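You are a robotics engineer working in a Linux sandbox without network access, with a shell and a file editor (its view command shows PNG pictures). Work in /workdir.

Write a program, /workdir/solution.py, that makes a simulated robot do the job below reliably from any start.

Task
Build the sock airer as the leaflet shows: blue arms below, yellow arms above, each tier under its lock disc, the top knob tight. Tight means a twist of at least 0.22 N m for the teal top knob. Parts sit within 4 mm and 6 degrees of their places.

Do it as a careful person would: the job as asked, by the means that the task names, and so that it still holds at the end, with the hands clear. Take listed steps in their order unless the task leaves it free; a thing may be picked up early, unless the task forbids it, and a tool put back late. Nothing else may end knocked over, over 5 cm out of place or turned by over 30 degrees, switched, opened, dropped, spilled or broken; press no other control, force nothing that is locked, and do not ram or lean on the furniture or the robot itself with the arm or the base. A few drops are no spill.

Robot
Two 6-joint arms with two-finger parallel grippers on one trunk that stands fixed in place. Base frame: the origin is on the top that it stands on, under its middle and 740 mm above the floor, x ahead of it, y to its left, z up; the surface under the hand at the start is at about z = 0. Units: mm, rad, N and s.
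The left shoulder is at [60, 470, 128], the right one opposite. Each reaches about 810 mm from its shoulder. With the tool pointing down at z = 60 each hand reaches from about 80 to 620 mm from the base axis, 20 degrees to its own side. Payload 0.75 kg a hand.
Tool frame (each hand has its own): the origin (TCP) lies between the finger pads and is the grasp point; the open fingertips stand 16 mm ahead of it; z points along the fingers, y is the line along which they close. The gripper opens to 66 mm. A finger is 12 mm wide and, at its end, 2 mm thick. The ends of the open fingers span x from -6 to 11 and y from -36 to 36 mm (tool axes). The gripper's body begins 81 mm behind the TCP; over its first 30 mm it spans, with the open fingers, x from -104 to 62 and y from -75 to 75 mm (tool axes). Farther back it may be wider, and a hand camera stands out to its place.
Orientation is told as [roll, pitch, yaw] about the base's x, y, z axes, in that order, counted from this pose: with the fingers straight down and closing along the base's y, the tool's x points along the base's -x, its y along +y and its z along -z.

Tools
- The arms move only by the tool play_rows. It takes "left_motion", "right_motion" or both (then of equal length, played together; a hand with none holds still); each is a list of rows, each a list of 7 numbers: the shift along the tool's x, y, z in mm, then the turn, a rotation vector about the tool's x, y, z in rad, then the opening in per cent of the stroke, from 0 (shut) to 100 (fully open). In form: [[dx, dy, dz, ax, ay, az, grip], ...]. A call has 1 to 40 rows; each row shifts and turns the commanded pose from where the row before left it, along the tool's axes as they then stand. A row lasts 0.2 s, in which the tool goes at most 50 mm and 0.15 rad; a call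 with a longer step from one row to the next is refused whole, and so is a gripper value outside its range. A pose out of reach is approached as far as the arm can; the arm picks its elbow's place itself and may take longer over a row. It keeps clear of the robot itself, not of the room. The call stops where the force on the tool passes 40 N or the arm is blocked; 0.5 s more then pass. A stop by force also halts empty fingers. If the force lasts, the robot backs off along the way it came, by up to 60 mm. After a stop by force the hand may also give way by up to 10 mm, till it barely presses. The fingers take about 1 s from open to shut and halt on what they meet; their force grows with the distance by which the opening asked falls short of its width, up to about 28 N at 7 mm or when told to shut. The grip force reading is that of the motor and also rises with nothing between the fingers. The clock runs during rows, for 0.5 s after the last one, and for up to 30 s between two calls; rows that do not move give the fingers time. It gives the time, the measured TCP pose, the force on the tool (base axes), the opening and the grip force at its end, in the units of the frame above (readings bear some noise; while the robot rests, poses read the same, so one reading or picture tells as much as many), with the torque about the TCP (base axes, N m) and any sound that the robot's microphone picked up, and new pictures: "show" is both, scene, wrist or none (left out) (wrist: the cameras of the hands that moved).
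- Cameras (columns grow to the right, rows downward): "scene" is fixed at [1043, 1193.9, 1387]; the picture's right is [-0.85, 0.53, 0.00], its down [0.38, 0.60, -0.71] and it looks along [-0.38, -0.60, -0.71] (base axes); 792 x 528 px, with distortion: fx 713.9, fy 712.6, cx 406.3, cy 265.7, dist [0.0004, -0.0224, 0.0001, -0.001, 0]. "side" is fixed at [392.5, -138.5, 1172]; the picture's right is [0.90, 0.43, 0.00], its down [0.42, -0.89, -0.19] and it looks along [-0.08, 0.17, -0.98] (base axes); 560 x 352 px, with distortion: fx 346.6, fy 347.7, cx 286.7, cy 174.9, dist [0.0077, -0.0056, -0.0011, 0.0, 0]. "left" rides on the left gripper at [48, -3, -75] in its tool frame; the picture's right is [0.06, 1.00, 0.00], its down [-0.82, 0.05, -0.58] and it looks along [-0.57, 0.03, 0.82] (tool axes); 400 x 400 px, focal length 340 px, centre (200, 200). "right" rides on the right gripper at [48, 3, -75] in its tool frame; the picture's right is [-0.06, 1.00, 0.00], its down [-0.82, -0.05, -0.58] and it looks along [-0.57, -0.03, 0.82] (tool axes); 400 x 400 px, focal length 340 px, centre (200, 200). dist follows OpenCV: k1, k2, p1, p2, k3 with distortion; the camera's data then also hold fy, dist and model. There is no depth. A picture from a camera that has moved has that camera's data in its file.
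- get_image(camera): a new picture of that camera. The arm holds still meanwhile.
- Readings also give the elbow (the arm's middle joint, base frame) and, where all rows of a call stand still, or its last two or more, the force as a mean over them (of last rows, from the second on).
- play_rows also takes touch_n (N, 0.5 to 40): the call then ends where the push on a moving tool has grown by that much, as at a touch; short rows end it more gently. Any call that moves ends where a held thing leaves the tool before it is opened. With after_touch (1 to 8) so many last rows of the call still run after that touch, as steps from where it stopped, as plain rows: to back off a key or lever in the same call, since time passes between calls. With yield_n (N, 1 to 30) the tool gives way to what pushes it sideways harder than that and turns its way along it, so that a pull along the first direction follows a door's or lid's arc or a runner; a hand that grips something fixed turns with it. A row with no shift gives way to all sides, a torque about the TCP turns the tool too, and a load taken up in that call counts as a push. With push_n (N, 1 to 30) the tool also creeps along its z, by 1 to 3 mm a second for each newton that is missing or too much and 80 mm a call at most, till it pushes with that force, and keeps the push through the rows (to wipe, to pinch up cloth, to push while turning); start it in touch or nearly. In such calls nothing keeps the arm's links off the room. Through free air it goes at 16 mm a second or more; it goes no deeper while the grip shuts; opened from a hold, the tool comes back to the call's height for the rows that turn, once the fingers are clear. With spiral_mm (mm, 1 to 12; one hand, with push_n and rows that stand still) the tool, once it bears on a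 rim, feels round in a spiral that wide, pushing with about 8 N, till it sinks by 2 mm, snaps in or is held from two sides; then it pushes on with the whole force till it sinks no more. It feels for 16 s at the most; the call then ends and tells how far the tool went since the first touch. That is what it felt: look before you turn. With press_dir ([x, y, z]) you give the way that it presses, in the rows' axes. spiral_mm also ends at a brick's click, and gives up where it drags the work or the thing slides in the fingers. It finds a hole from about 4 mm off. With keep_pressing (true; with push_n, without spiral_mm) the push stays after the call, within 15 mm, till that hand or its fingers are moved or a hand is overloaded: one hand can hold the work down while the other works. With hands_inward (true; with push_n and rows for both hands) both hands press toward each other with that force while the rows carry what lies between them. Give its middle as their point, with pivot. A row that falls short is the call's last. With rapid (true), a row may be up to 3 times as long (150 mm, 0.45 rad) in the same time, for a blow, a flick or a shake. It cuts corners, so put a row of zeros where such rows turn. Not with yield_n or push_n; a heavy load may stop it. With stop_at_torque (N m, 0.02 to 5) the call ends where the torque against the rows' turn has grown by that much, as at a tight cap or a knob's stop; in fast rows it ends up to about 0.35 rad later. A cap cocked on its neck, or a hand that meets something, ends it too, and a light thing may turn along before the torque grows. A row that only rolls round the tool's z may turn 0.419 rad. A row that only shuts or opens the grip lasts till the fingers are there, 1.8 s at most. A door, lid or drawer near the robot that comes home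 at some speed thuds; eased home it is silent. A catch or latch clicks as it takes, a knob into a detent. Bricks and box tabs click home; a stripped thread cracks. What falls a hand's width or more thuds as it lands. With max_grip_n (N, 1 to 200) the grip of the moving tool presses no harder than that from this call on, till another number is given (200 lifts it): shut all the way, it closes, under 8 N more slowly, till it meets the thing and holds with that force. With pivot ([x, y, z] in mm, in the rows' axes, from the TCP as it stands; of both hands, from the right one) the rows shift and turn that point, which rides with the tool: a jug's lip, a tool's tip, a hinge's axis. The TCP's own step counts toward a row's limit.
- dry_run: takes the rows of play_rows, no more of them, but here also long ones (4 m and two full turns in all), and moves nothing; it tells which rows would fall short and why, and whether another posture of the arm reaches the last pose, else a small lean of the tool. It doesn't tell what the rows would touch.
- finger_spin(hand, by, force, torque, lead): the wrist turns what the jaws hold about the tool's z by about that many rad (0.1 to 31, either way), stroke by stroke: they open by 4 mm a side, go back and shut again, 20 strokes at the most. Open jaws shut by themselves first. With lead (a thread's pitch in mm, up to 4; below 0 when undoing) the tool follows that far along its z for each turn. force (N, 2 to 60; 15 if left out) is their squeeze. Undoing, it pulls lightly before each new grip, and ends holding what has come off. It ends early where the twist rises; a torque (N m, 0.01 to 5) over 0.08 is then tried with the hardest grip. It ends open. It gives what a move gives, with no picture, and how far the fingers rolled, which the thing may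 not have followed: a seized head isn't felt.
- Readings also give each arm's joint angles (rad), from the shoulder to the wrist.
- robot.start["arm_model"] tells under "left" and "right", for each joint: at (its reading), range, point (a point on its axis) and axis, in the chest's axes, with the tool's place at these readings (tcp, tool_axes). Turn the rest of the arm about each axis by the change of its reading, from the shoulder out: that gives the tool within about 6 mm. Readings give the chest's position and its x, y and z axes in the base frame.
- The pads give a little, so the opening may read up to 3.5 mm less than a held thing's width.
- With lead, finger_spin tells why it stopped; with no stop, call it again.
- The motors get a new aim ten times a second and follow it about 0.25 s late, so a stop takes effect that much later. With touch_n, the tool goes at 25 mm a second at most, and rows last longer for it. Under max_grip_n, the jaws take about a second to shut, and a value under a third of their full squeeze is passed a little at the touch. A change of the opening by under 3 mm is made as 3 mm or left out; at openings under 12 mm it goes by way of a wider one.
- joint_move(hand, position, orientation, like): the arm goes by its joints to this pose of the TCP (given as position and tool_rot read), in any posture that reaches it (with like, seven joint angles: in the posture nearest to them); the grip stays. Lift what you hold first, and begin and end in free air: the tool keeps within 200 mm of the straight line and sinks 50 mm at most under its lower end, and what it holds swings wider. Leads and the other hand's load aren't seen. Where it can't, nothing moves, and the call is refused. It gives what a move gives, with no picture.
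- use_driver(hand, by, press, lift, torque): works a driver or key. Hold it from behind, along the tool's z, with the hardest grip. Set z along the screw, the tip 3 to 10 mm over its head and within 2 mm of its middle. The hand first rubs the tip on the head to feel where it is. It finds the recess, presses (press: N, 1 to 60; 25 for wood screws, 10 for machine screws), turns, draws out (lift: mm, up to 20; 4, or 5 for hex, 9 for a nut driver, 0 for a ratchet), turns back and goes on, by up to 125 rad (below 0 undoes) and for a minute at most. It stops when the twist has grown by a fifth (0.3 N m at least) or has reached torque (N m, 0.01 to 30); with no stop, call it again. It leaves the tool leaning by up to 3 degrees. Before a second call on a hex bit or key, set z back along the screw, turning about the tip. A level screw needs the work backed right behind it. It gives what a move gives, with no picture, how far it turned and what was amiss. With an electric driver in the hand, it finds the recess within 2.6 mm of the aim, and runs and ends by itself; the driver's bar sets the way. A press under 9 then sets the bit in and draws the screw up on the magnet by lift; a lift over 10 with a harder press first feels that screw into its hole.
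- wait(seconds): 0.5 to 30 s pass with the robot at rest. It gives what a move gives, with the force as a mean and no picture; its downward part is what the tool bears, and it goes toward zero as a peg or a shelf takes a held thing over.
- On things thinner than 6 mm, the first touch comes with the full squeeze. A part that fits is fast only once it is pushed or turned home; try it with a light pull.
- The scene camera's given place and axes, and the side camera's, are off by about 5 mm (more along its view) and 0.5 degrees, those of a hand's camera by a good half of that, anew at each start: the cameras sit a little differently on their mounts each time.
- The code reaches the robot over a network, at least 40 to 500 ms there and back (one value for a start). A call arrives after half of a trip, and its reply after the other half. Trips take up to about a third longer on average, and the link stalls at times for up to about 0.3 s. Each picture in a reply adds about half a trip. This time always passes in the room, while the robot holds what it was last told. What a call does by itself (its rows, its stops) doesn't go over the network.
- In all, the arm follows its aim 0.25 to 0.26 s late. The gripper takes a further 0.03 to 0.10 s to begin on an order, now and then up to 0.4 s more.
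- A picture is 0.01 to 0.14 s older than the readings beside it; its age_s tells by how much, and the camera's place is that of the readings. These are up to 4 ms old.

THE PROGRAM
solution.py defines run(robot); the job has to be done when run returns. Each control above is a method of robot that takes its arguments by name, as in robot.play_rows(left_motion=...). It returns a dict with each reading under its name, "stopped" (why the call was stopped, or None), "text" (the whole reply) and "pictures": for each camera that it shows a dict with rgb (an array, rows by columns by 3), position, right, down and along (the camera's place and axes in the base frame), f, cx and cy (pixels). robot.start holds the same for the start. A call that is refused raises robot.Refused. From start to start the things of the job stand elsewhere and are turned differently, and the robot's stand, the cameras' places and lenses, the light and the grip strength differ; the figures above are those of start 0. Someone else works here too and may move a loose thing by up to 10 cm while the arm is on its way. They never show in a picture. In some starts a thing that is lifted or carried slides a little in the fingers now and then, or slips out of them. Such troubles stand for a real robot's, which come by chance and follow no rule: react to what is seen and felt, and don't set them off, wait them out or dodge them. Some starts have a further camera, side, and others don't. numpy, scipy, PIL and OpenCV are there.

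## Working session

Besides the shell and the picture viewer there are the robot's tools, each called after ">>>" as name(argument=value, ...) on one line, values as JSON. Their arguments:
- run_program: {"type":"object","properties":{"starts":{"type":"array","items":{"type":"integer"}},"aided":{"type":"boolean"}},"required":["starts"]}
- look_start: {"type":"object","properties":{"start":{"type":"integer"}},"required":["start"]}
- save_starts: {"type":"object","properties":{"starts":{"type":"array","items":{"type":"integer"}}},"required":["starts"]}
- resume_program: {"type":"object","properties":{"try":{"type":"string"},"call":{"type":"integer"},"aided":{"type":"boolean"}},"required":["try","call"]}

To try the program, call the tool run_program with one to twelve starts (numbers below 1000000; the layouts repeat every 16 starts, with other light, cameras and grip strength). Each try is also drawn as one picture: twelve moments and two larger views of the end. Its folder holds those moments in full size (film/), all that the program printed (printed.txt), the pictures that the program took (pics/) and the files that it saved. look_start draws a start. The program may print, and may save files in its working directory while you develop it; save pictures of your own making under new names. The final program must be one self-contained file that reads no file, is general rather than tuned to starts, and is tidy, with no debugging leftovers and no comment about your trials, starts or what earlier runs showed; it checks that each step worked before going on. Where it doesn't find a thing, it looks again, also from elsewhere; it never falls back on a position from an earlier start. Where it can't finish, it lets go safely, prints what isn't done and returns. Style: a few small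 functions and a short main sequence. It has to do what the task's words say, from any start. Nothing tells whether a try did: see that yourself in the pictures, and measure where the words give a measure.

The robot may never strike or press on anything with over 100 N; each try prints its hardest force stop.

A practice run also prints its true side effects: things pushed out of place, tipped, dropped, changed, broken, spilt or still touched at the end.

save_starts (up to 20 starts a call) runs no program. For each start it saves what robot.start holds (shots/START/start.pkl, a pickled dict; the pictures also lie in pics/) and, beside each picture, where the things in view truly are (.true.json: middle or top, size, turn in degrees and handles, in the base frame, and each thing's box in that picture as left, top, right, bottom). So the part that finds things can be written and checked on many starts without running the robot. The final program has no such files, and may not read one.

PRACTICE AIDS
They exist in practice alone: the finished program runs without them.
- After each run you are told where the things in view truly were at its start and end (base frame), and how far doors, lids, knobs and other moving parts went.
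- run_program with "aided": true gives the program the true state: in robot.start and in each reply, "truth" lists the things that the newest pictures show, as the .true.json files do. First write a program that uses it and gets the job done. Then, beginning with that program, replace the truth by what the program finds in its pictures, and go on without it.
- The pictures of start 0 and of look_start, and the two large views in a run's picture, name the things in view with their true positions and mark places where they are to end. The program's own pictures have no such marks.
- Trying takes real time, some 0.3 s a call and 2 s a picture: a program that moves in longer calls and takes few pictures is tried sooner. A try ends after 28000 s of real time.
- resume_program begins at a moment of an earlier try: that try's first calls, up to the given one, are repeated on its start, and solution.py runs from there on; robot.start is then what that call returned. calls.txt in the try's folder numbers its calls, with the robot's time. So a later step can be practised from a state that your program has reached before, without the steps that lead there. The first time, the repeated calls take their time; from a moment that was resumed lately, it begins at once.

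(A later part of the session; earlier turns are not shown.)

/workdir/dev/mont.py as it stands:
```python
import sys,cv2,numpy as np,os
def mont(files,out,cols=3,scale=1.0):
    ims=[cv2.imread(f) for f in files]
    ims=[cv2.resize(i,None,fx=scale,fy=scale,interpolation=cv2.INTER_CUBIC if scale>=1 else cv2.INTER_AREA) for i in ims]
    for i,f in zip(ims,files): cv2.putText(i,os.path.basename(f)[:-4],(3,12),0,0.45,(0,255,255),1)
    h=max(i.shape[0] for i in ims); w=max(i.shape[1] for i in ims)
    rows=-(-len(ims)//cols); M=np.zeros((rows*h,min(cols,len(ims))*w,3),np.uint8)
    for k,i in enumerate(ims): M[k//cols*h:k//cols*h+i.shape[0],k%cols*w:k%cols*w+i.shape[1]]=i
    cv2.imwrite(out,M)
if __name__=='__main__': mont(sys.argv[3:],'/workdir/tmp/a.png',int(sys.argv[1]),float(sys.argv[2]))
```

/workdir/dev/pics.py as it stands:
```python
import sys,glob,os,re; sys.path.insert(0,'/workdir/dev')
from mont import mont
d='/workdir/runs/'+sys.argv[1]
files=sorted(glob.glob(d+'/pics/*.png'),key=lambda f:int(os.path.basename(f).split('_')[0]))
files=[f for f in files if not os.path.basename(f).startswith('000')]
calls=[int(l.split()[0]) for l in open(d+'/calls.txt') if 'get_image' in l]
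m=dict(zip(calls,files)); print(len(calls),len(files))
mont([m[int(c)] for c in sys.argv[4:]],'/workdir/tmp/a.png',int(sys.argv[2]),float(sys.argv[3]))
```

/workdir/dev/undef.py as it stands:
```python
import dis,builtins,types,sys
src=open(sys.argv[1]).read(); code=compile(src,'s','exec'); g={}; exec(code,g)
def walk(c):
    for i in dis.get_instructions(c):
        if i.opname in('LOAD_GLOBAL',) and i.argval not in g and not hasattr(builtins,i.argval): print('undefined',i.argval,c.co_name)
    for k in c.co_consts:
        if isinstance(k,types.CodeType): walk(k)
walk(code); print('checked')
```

View /workdir/tmp/a.png

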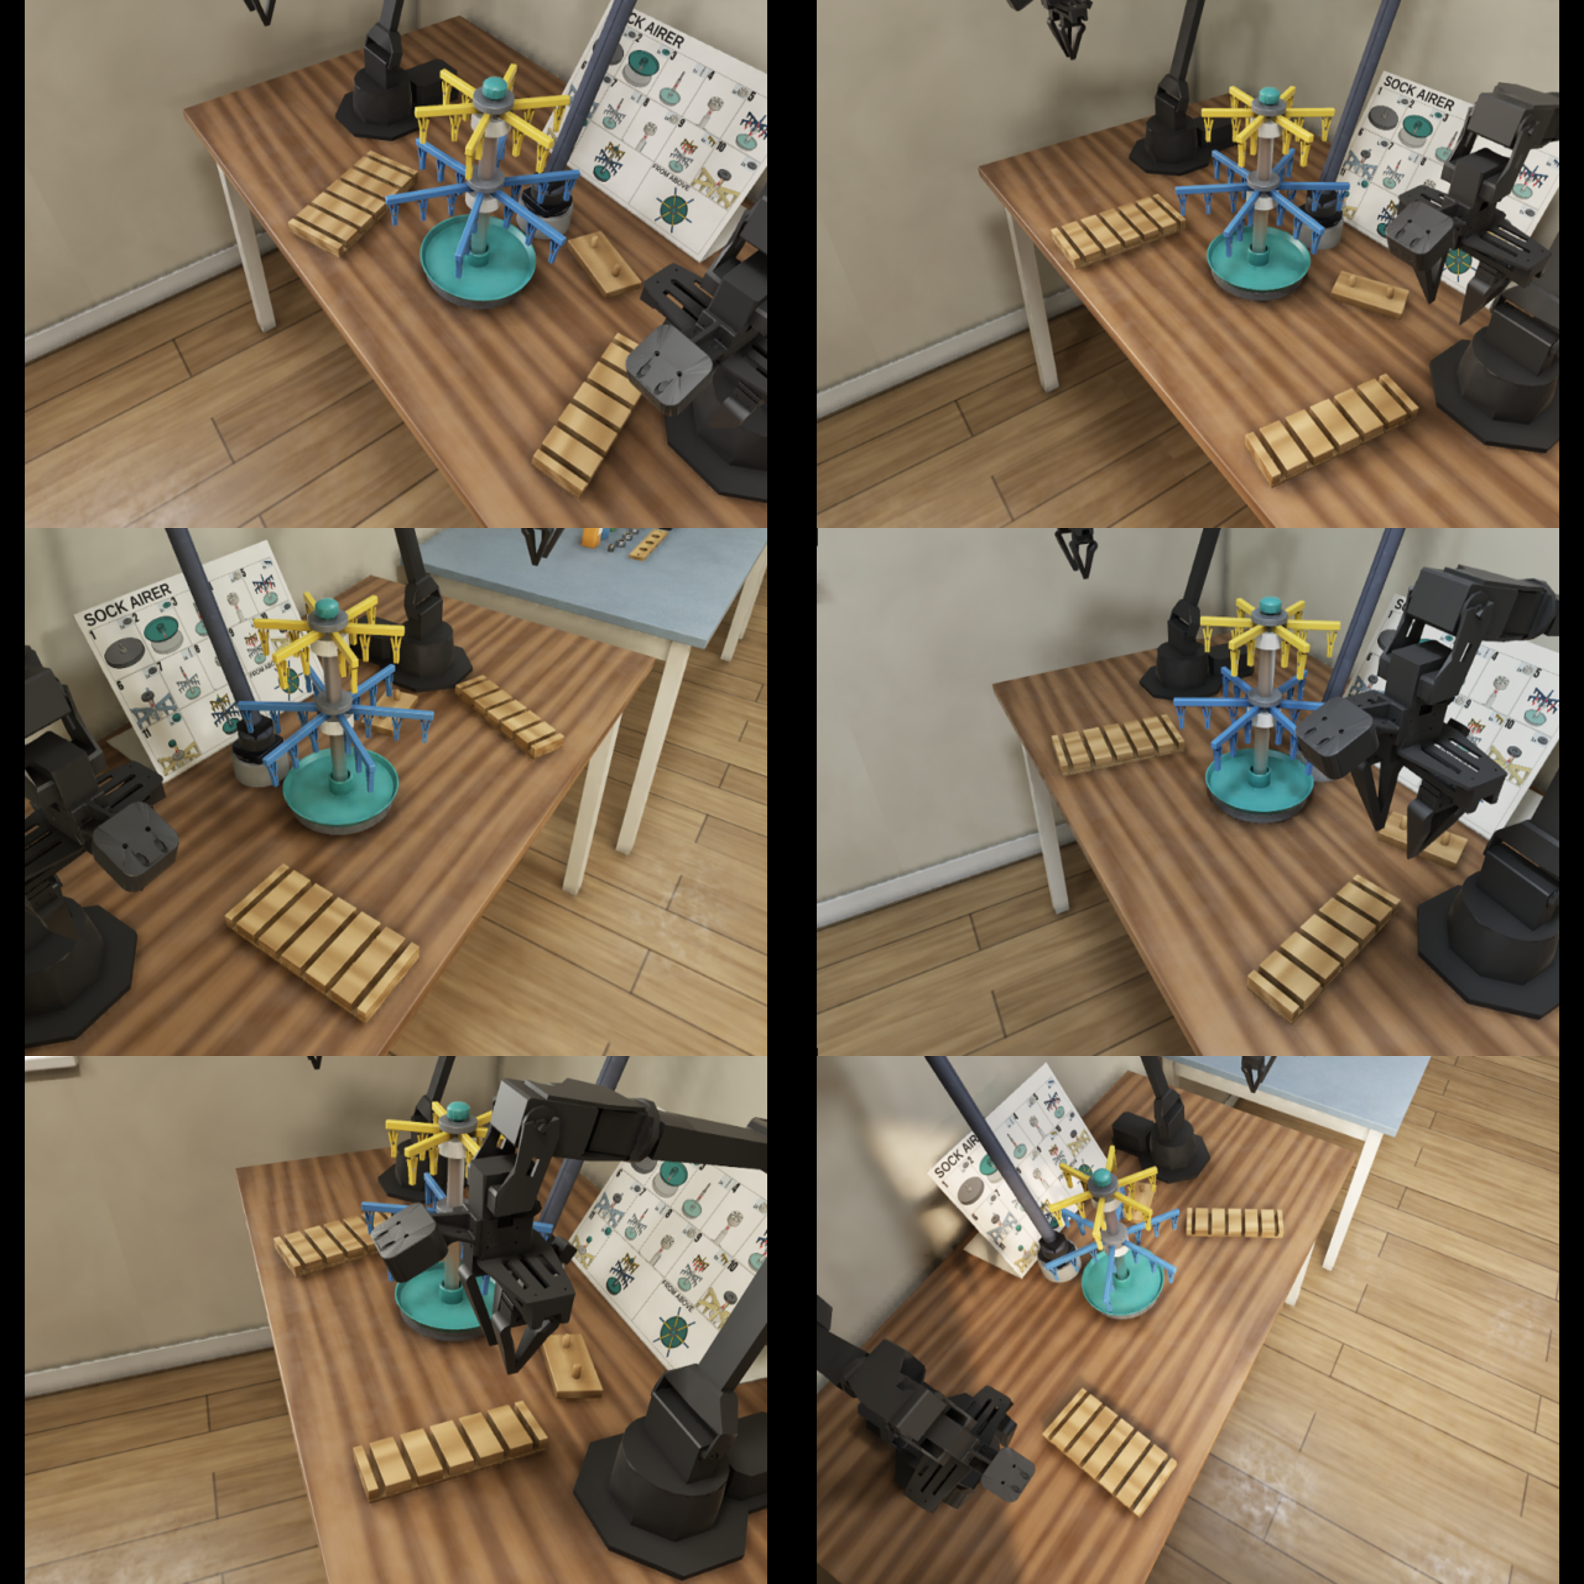

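```bash
cd /workdir; python3 dev/pics.py 044_start99 5 0.8 766 771 775 786 789 797 800 824 826 852 878 902 922 925 927; cp tmp/a.png tmp/b.png; head -330 runs/044_start106/calls.txt | tail -285 | awk 'NR>1{printf "%.1f%s ", $2-p, ($4=="play_rows"?"":"<"$1" "substr($4,1,3)">")} {p=$2}' | sed 's/0\.[0-9]<\([0-9]*\) get>/[\1]/g'; echo;  tail -n +330 runs/044_start106/calls.txt | head -450 | awk 'NR>1{printf "%.1f%s ", $2-p, ($4=="play_rows"?"":"<"$1" "substr($4,1,3)">")} {p=$2}' | sed 's/0\.[0-9]<\([0-9]*\) get>/[\1]/g'
```

```text
225 225
[47] 4.4 [49] 6.5 3.6 [52] 2.9 [54] 4.1 [56] 3.6 2.8 [59] 6.6 [61] 34.8 5.3 [64] 2.1 [66] 1.8 2.0 1.6 2.4 [71] 2.6 3.3 1.6 2.1 2.3 1.9 1.8 1.8 1.5 3.2 [82] 23.1 9.0 1.2 [86] 2.1 [88] 1.9 2.0 1.6 2.3 [93] 9.4 1.8 3.4 2.1 2.0 2.0 1.7 2.0 2.4 3.2 [104] 24.2 [106] 2.1 [108] 1.9 2.0 1.6 2.4 [113] 1.7 2.2 2.5 2.0 1.9 1.8 1.8 2.4 3.2 [123] 5.1 [125] 2.5 [127] 1.9 2.0 1.6 1.9 2.0 2.0 2.0 2.0 1.7 1.6 3.2 [139] 2.1 [141] 2.4 [143] 2.4 [145] 2.0 2.0 1.8 2.0 2.0 1.9 2.0 2.1 1.6 1.5 3.2 [157] 2.0 [159] 4.0 [161] 2.4 [163] 1.9 2.1 1.6 2.0 1.9 2.0 2.0 2.0 1.6 1.5 3.2 [175] 2.4 [177] 2.1 [179] 6.4 5.2 [182] 6.3 [184] 2.0 [186] 1.8 2.0 1.7 2.4 [191] 3.8 5.8 [194] 2.0 1.5 1.8 1.8 1.7 2.0 1.9 2.0 2.7 1.8 [205] 1.8 3.3 [208] 6.1 5.6 [211] 2.3 [213] 1.9 2.0 1.8 2.4 [218] 4.4 [220] 2.0 1.6 1.8 1.8 1.9 2.0 2.0 2.2 [229] 1.9 3.4 [232] 7.1 5.4 [235] 2.5 [237] 2.1 1.9 2.1 2.5 [242] 4.5 1.5 [245] 2.4 1.8 1.7 1.8 3.0 1.9 2.0 2.0 2.8 2.8 2.6 [257] 2.7 4.2 [260] 9.2 [262] 2.3 [264] 2.0 2.0 1.8 2.4 [269] 5.8 1.9 [272] 2.6 1.5 1.6 1.7 1.8 2.0 2.0 2.0 [281] 1.9 3.5 [284] 3.6 4.3 [287] 2.3 [289] 2.0 2.0 1.6 2.4 [294] 5.6 [296] 3.1 1.8 1.7 1.8 1.8 3.0 2.0 1.9 2.0 [306] 2.0 3.4 [309] 6.0 [311] 2.2 2.2 [314] 2.0 2.1 1.8 2.3 [319] 4.5 2.5 [322] 3.0 1.7 1.7 1.8 1.8 1.9 2.0 2.0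 
1.5 [332] 1.9 3.6 [335] 6.2 [337] 2.3 2.1 [340] 1.8 2.0 1.7 2.3 [345] 7.5 [347] 2.2 1.6 1.8 1.8 1.8 2.0 2.2 2.0 1.8 [357] 2.0 3.4 [360] 3.2 6.3 [363] 2.4 2.2 [366] 1.9 2.0 1.8 2.4 [371] 5.7 2.6 [374] 2.2 1.7 1.7 1.7 1.7 2.8 1.9 2.0 2.1 1.6 [385] 2.0 3.4 [388] 3.0 8.9 5.2 [392] 2.2 [394] 2.0 1.9 1.6 2.4 [399] 7.4 3.4 [402] 3.5 1.5 1.8 1.8 1.8 2.1 2.0 1.9 1.6 [412] 2.0 3.3 [415] 5.6 [417] 2.1 2.1 [420] 1.8 2.0 2.6 2.1 2.4 [426] 8.2 [428] 2.4 1.8 1.5 1.8 2.0 2.0 2.1 2.7 1.8 [438] 1.9 3.4 [441] 8.8 5.2 [444] 2.4 [446] 1.9 2.0 1.9 2.4 [451] 4.4 2.2 [454] 2.6 1.7 1.8 1.7 3.1 2.9 2.1 2.0 1.9 2.2 [465] 2.3 3.4 [468] 2.7 4.0 [471] 2.3 [473] 1.9 2.0 1.6 2.3 [478] 5.5 1.9 [481] 3.3 1.8 1.8 1.7 2.1 1.9 2.0 2.8 2.6 [491] 3.8 3.8 [494] 3.7 3.0 [497] 2.4 [499] 2.0 2.0 1.8 2.4 [504] 25.0 1.2 1.9 [508] 2.5 2.0 1.8 1.8 1.8 3.0 2.9 2.0 2.0 2.0 1.7 [520] 2.9 3.4 [523] 3.2 3.8 [526] 2.6 [528] 2.1 2.0 1.7 2.4 [533] 2.6 4.7 3.4 [537] 2.8 2.0 1.8 1.7 1.8 1.9 2.1 2.0 1.5 [547] 2.4 3.4 [550] 5.0 4.1 [553] 2.2 2.2 [556] 2.1 2.0 1.7 2.4 [561] 4.2 4.0 [564] 3.6 1.5 1.8 1.8 1.8 3.0 3.0 2.1 2.0 2.0 1.6 [576] 3.3 3.4 [579] 3.7 4.4 [582] 2.3 [584] 1.9 2.0 1.7 2.2 1.6 3.4 9.0 2.8 [593] 11.6 [595] 7.6 [597] 7.4 [599] 9.8 [601] 7.7 [603] 10.0 1.4 [606] 9.6 [608] 7.1 [610] 13.7 1.2<612 joi> 4.7 [614] 2.3 [616] 2.0 2.0 1.6 2.4 [621] 6.8 2.2 2.1 2.1 1.9 2.0 2.4 3.2 [630] 2.3 4.2 [633] 2.3 [635] 1.9 1.9 1.6 2.3 [640] 4.7 1.3 [643] 3.0 1.8 1.8 1.8 1.9 2.0 2.0 1.6 [652] 2.9 3.4 [655] 6.5 [657] 2.2 [659] 2.0 2.0 1.8 2.4 [664] 10.4 1.2 5.9 [668] 2.7 1.6 1.8 1.8 1.7 2.0 2.0 1.9 1.6 [678] 2.8 3.4 [681] 7.5 8.9 [684] 2.3 [686] 2.0 2.0 1.8 2.3 [691] 4.5 3.3 [694] 2.6 1.7 1.8 1.8 1.9 2.0 1.9 1.9 [703] 3.0 3.5 [706] 3.6 3.7 [709] 2.1 [711] 1.9 1.9 1.6 2.3 [716] 6.3 8.0 [719] 2.1 1.8 1.7 1.8 2.0 2.0 1.9 1.8 [728] 2.4 3.3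 [731] 9.1 9.0 3.0 [735] 2.1 [737] 1.9 2.2 2.0 1.8 2.4 [743] 4.4 2.2 [746] 1.8 1.8 1.8 1.8 1.9 1.8 2.7 3.5 2.0 3.6 1.6 3.6 2.0 3.5 1.8 3.5 2.0 3.5 1.7 3.5 2.0 3.6 1.7 3.6 2.1 3.6 1.5 3.6 2.0 3.6 1.5 3.6 2.2 
```

View /workdir/tmp/b.png

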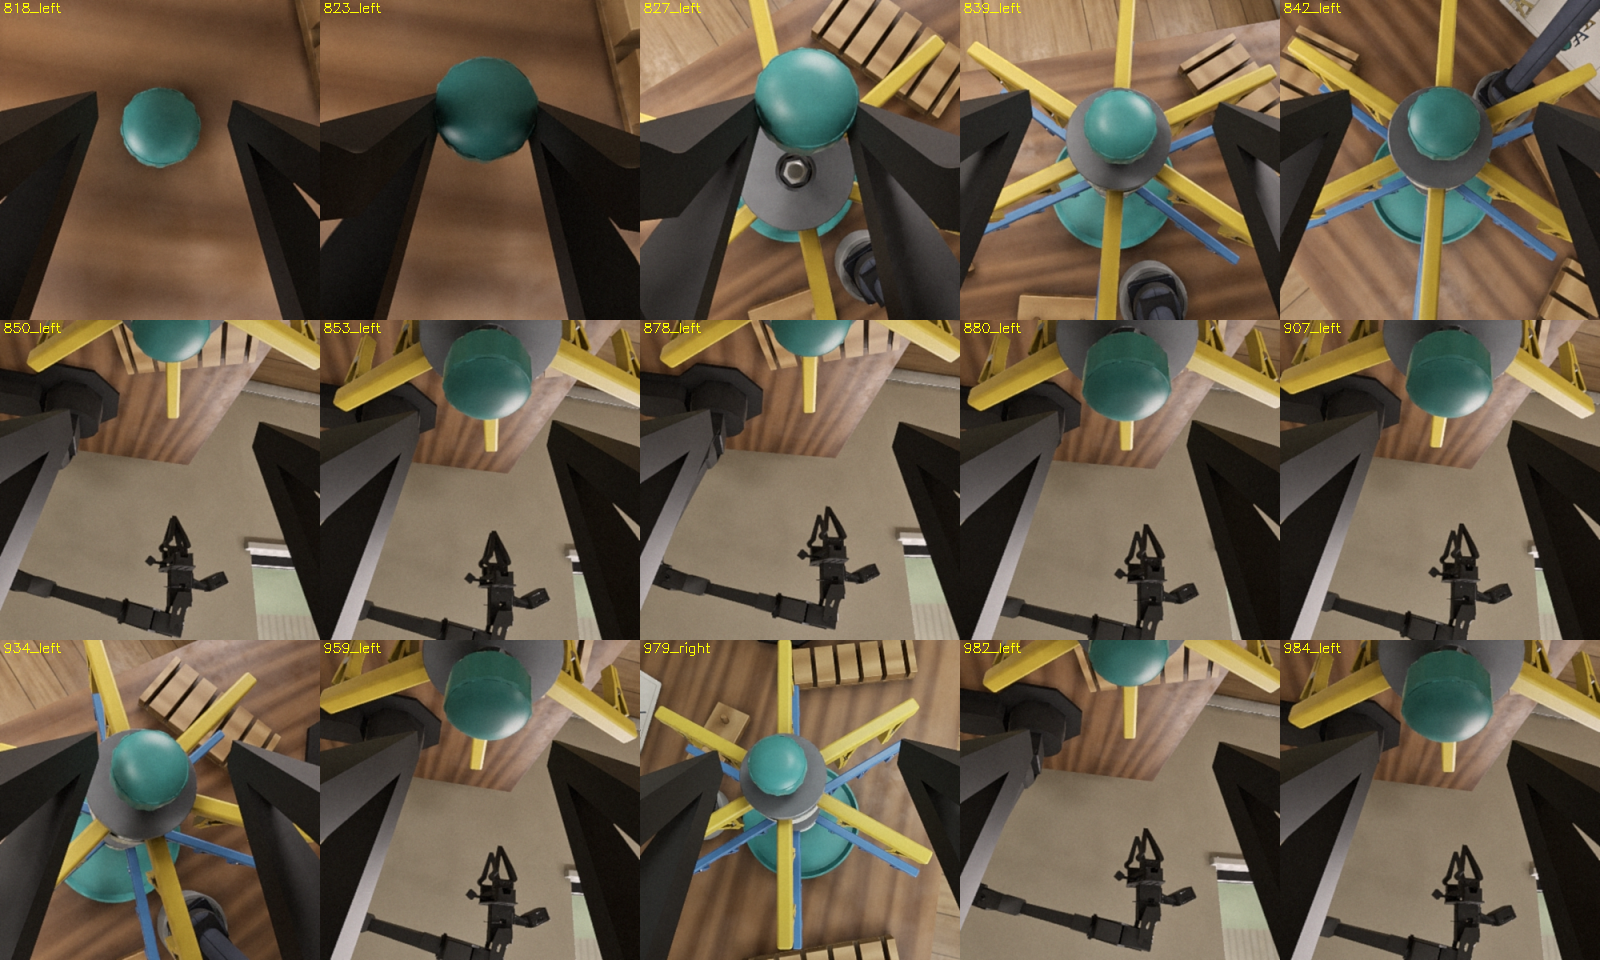

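```bash
cd /workdir && cmp solution.py tmp/solution_044.py && echo same && python3 -m py_compile solution.py && python3 dev/undef.py solution.py; wc -l solution.py; echo '--- file use / truth / debug'; grep -nE "open\(|\.load\(|imread|imwrite|\.save\(|pickle|truth|aided|DEBUG|debug|TODO" solution.py; echo '--- mentions of trials'; grep -niE "#.*(trial|start [0-9]|earlier run|batch)" solution.py; echo '--- imports'; grep -nE "^(import|from) " solution.py; echo '--- tail'; tail -60 solution.py
```

```text
same
checked
1821 solution.py
--- file use / truth / debug
--- mentions of trials
--- imports
5:import contextlib
6:import functools
7:import itertools
9:import cv2
10:import numpy as np
11:from scipy.linalg import block_diag
12:from scipy.optimize import linear_sum_assignment
13:from scipy.sparse.csgraph import dijkstra
14:from scipy.spatial import ConvexHull
15:from scipy.spatial.transform import Rotation
--- tail
    """Slides the foot till it is seen to stand on the site."""
    for _ in range(3):
        if norm(foot.place() - site[:3, 3]) > 9 or abs(wrap(yaw_of(foot.pose()) - yaw_of(site), SIXTH)) > 5 * DEG:
            persist(slide, hands, foot, site)
            persist(inspect, hands, foot)
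    align(hands, foot)


def find_airer(hands, base):
    """Looks whether the airer has been moved. A bare foot is slid back; once it bears the dish, the work goes on where it stands."""
    belief, foot, base.missed = base.belief, base, False
    while foot.parent:
        foot = foot.parent
    site, dishes = foot.pose(), [thing for thing in belief.things if thing.parent is foot and thing.shape is DISH]
    if not dishes:
        recover(hands, foot)
        persist(inspect, hands, foot)
        return stand_foot(hands, foot, site)
    view, before = glance(hands, foot.place(), 400, 20 * DEG), belief.state()
    foot.loosen(spread([40, 40, 0], [0, 0, 12]))
    if not (view and view.see(dishes, 0.55, 100)) or gap(foot.pose(), site)[0] < 10:
        belief.go_back(before)
    align(hands, base)


def prepare(hands, kit):
    """Clears a site for the airer and stands the foot there."""
    foot = kit[FOOT][0]
    persist(inspect, hands, foot)
    site = choose_site(hands, kit)
    for part in in_the_way(kit, site[:3, 3]):
        persist(put_aside, hands, part, raised(site, 200), site[:3, 3])
    stand_foot(hands, foot, site)


def withdraw(hands):
    """Leaves both hands empty and clear of the airer."""
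    for hand in hands:
        for _ in range(3):
            with contextlib.suppress(Trouble, hand.robot.Refused):
                if hand.held:
                    free_hand(hand)
                if not hand.parked:
                    park(hand)


def run(robot):
    hands, done = two_hands(robot), []
    kit = {shape: [Thing(hands[0].belief, name, shape, np.eye(4), spread(0, 0)) for _ in range(count)] for name, shape, count in KIT}
    try:
        survey(hands, kit)
        prepare(hands, kit)
        for part, base, seat, depth in leaflet(hands, kit):
            persist(mount, hands, part, base, seat, depth)
            done.append(part)
        print('The airer is built and its knob is tight.')
    except (Trouble, robot.Refused) as trouble:
        left = [part.name for _, shape, _ in KIT[1:-1] for part in kit[shape] if part not in done]
        print('Not finished: %s. Still to be fitted: %s.' % (trouble, ', '.join(left)))
    withdraw(hands)
```

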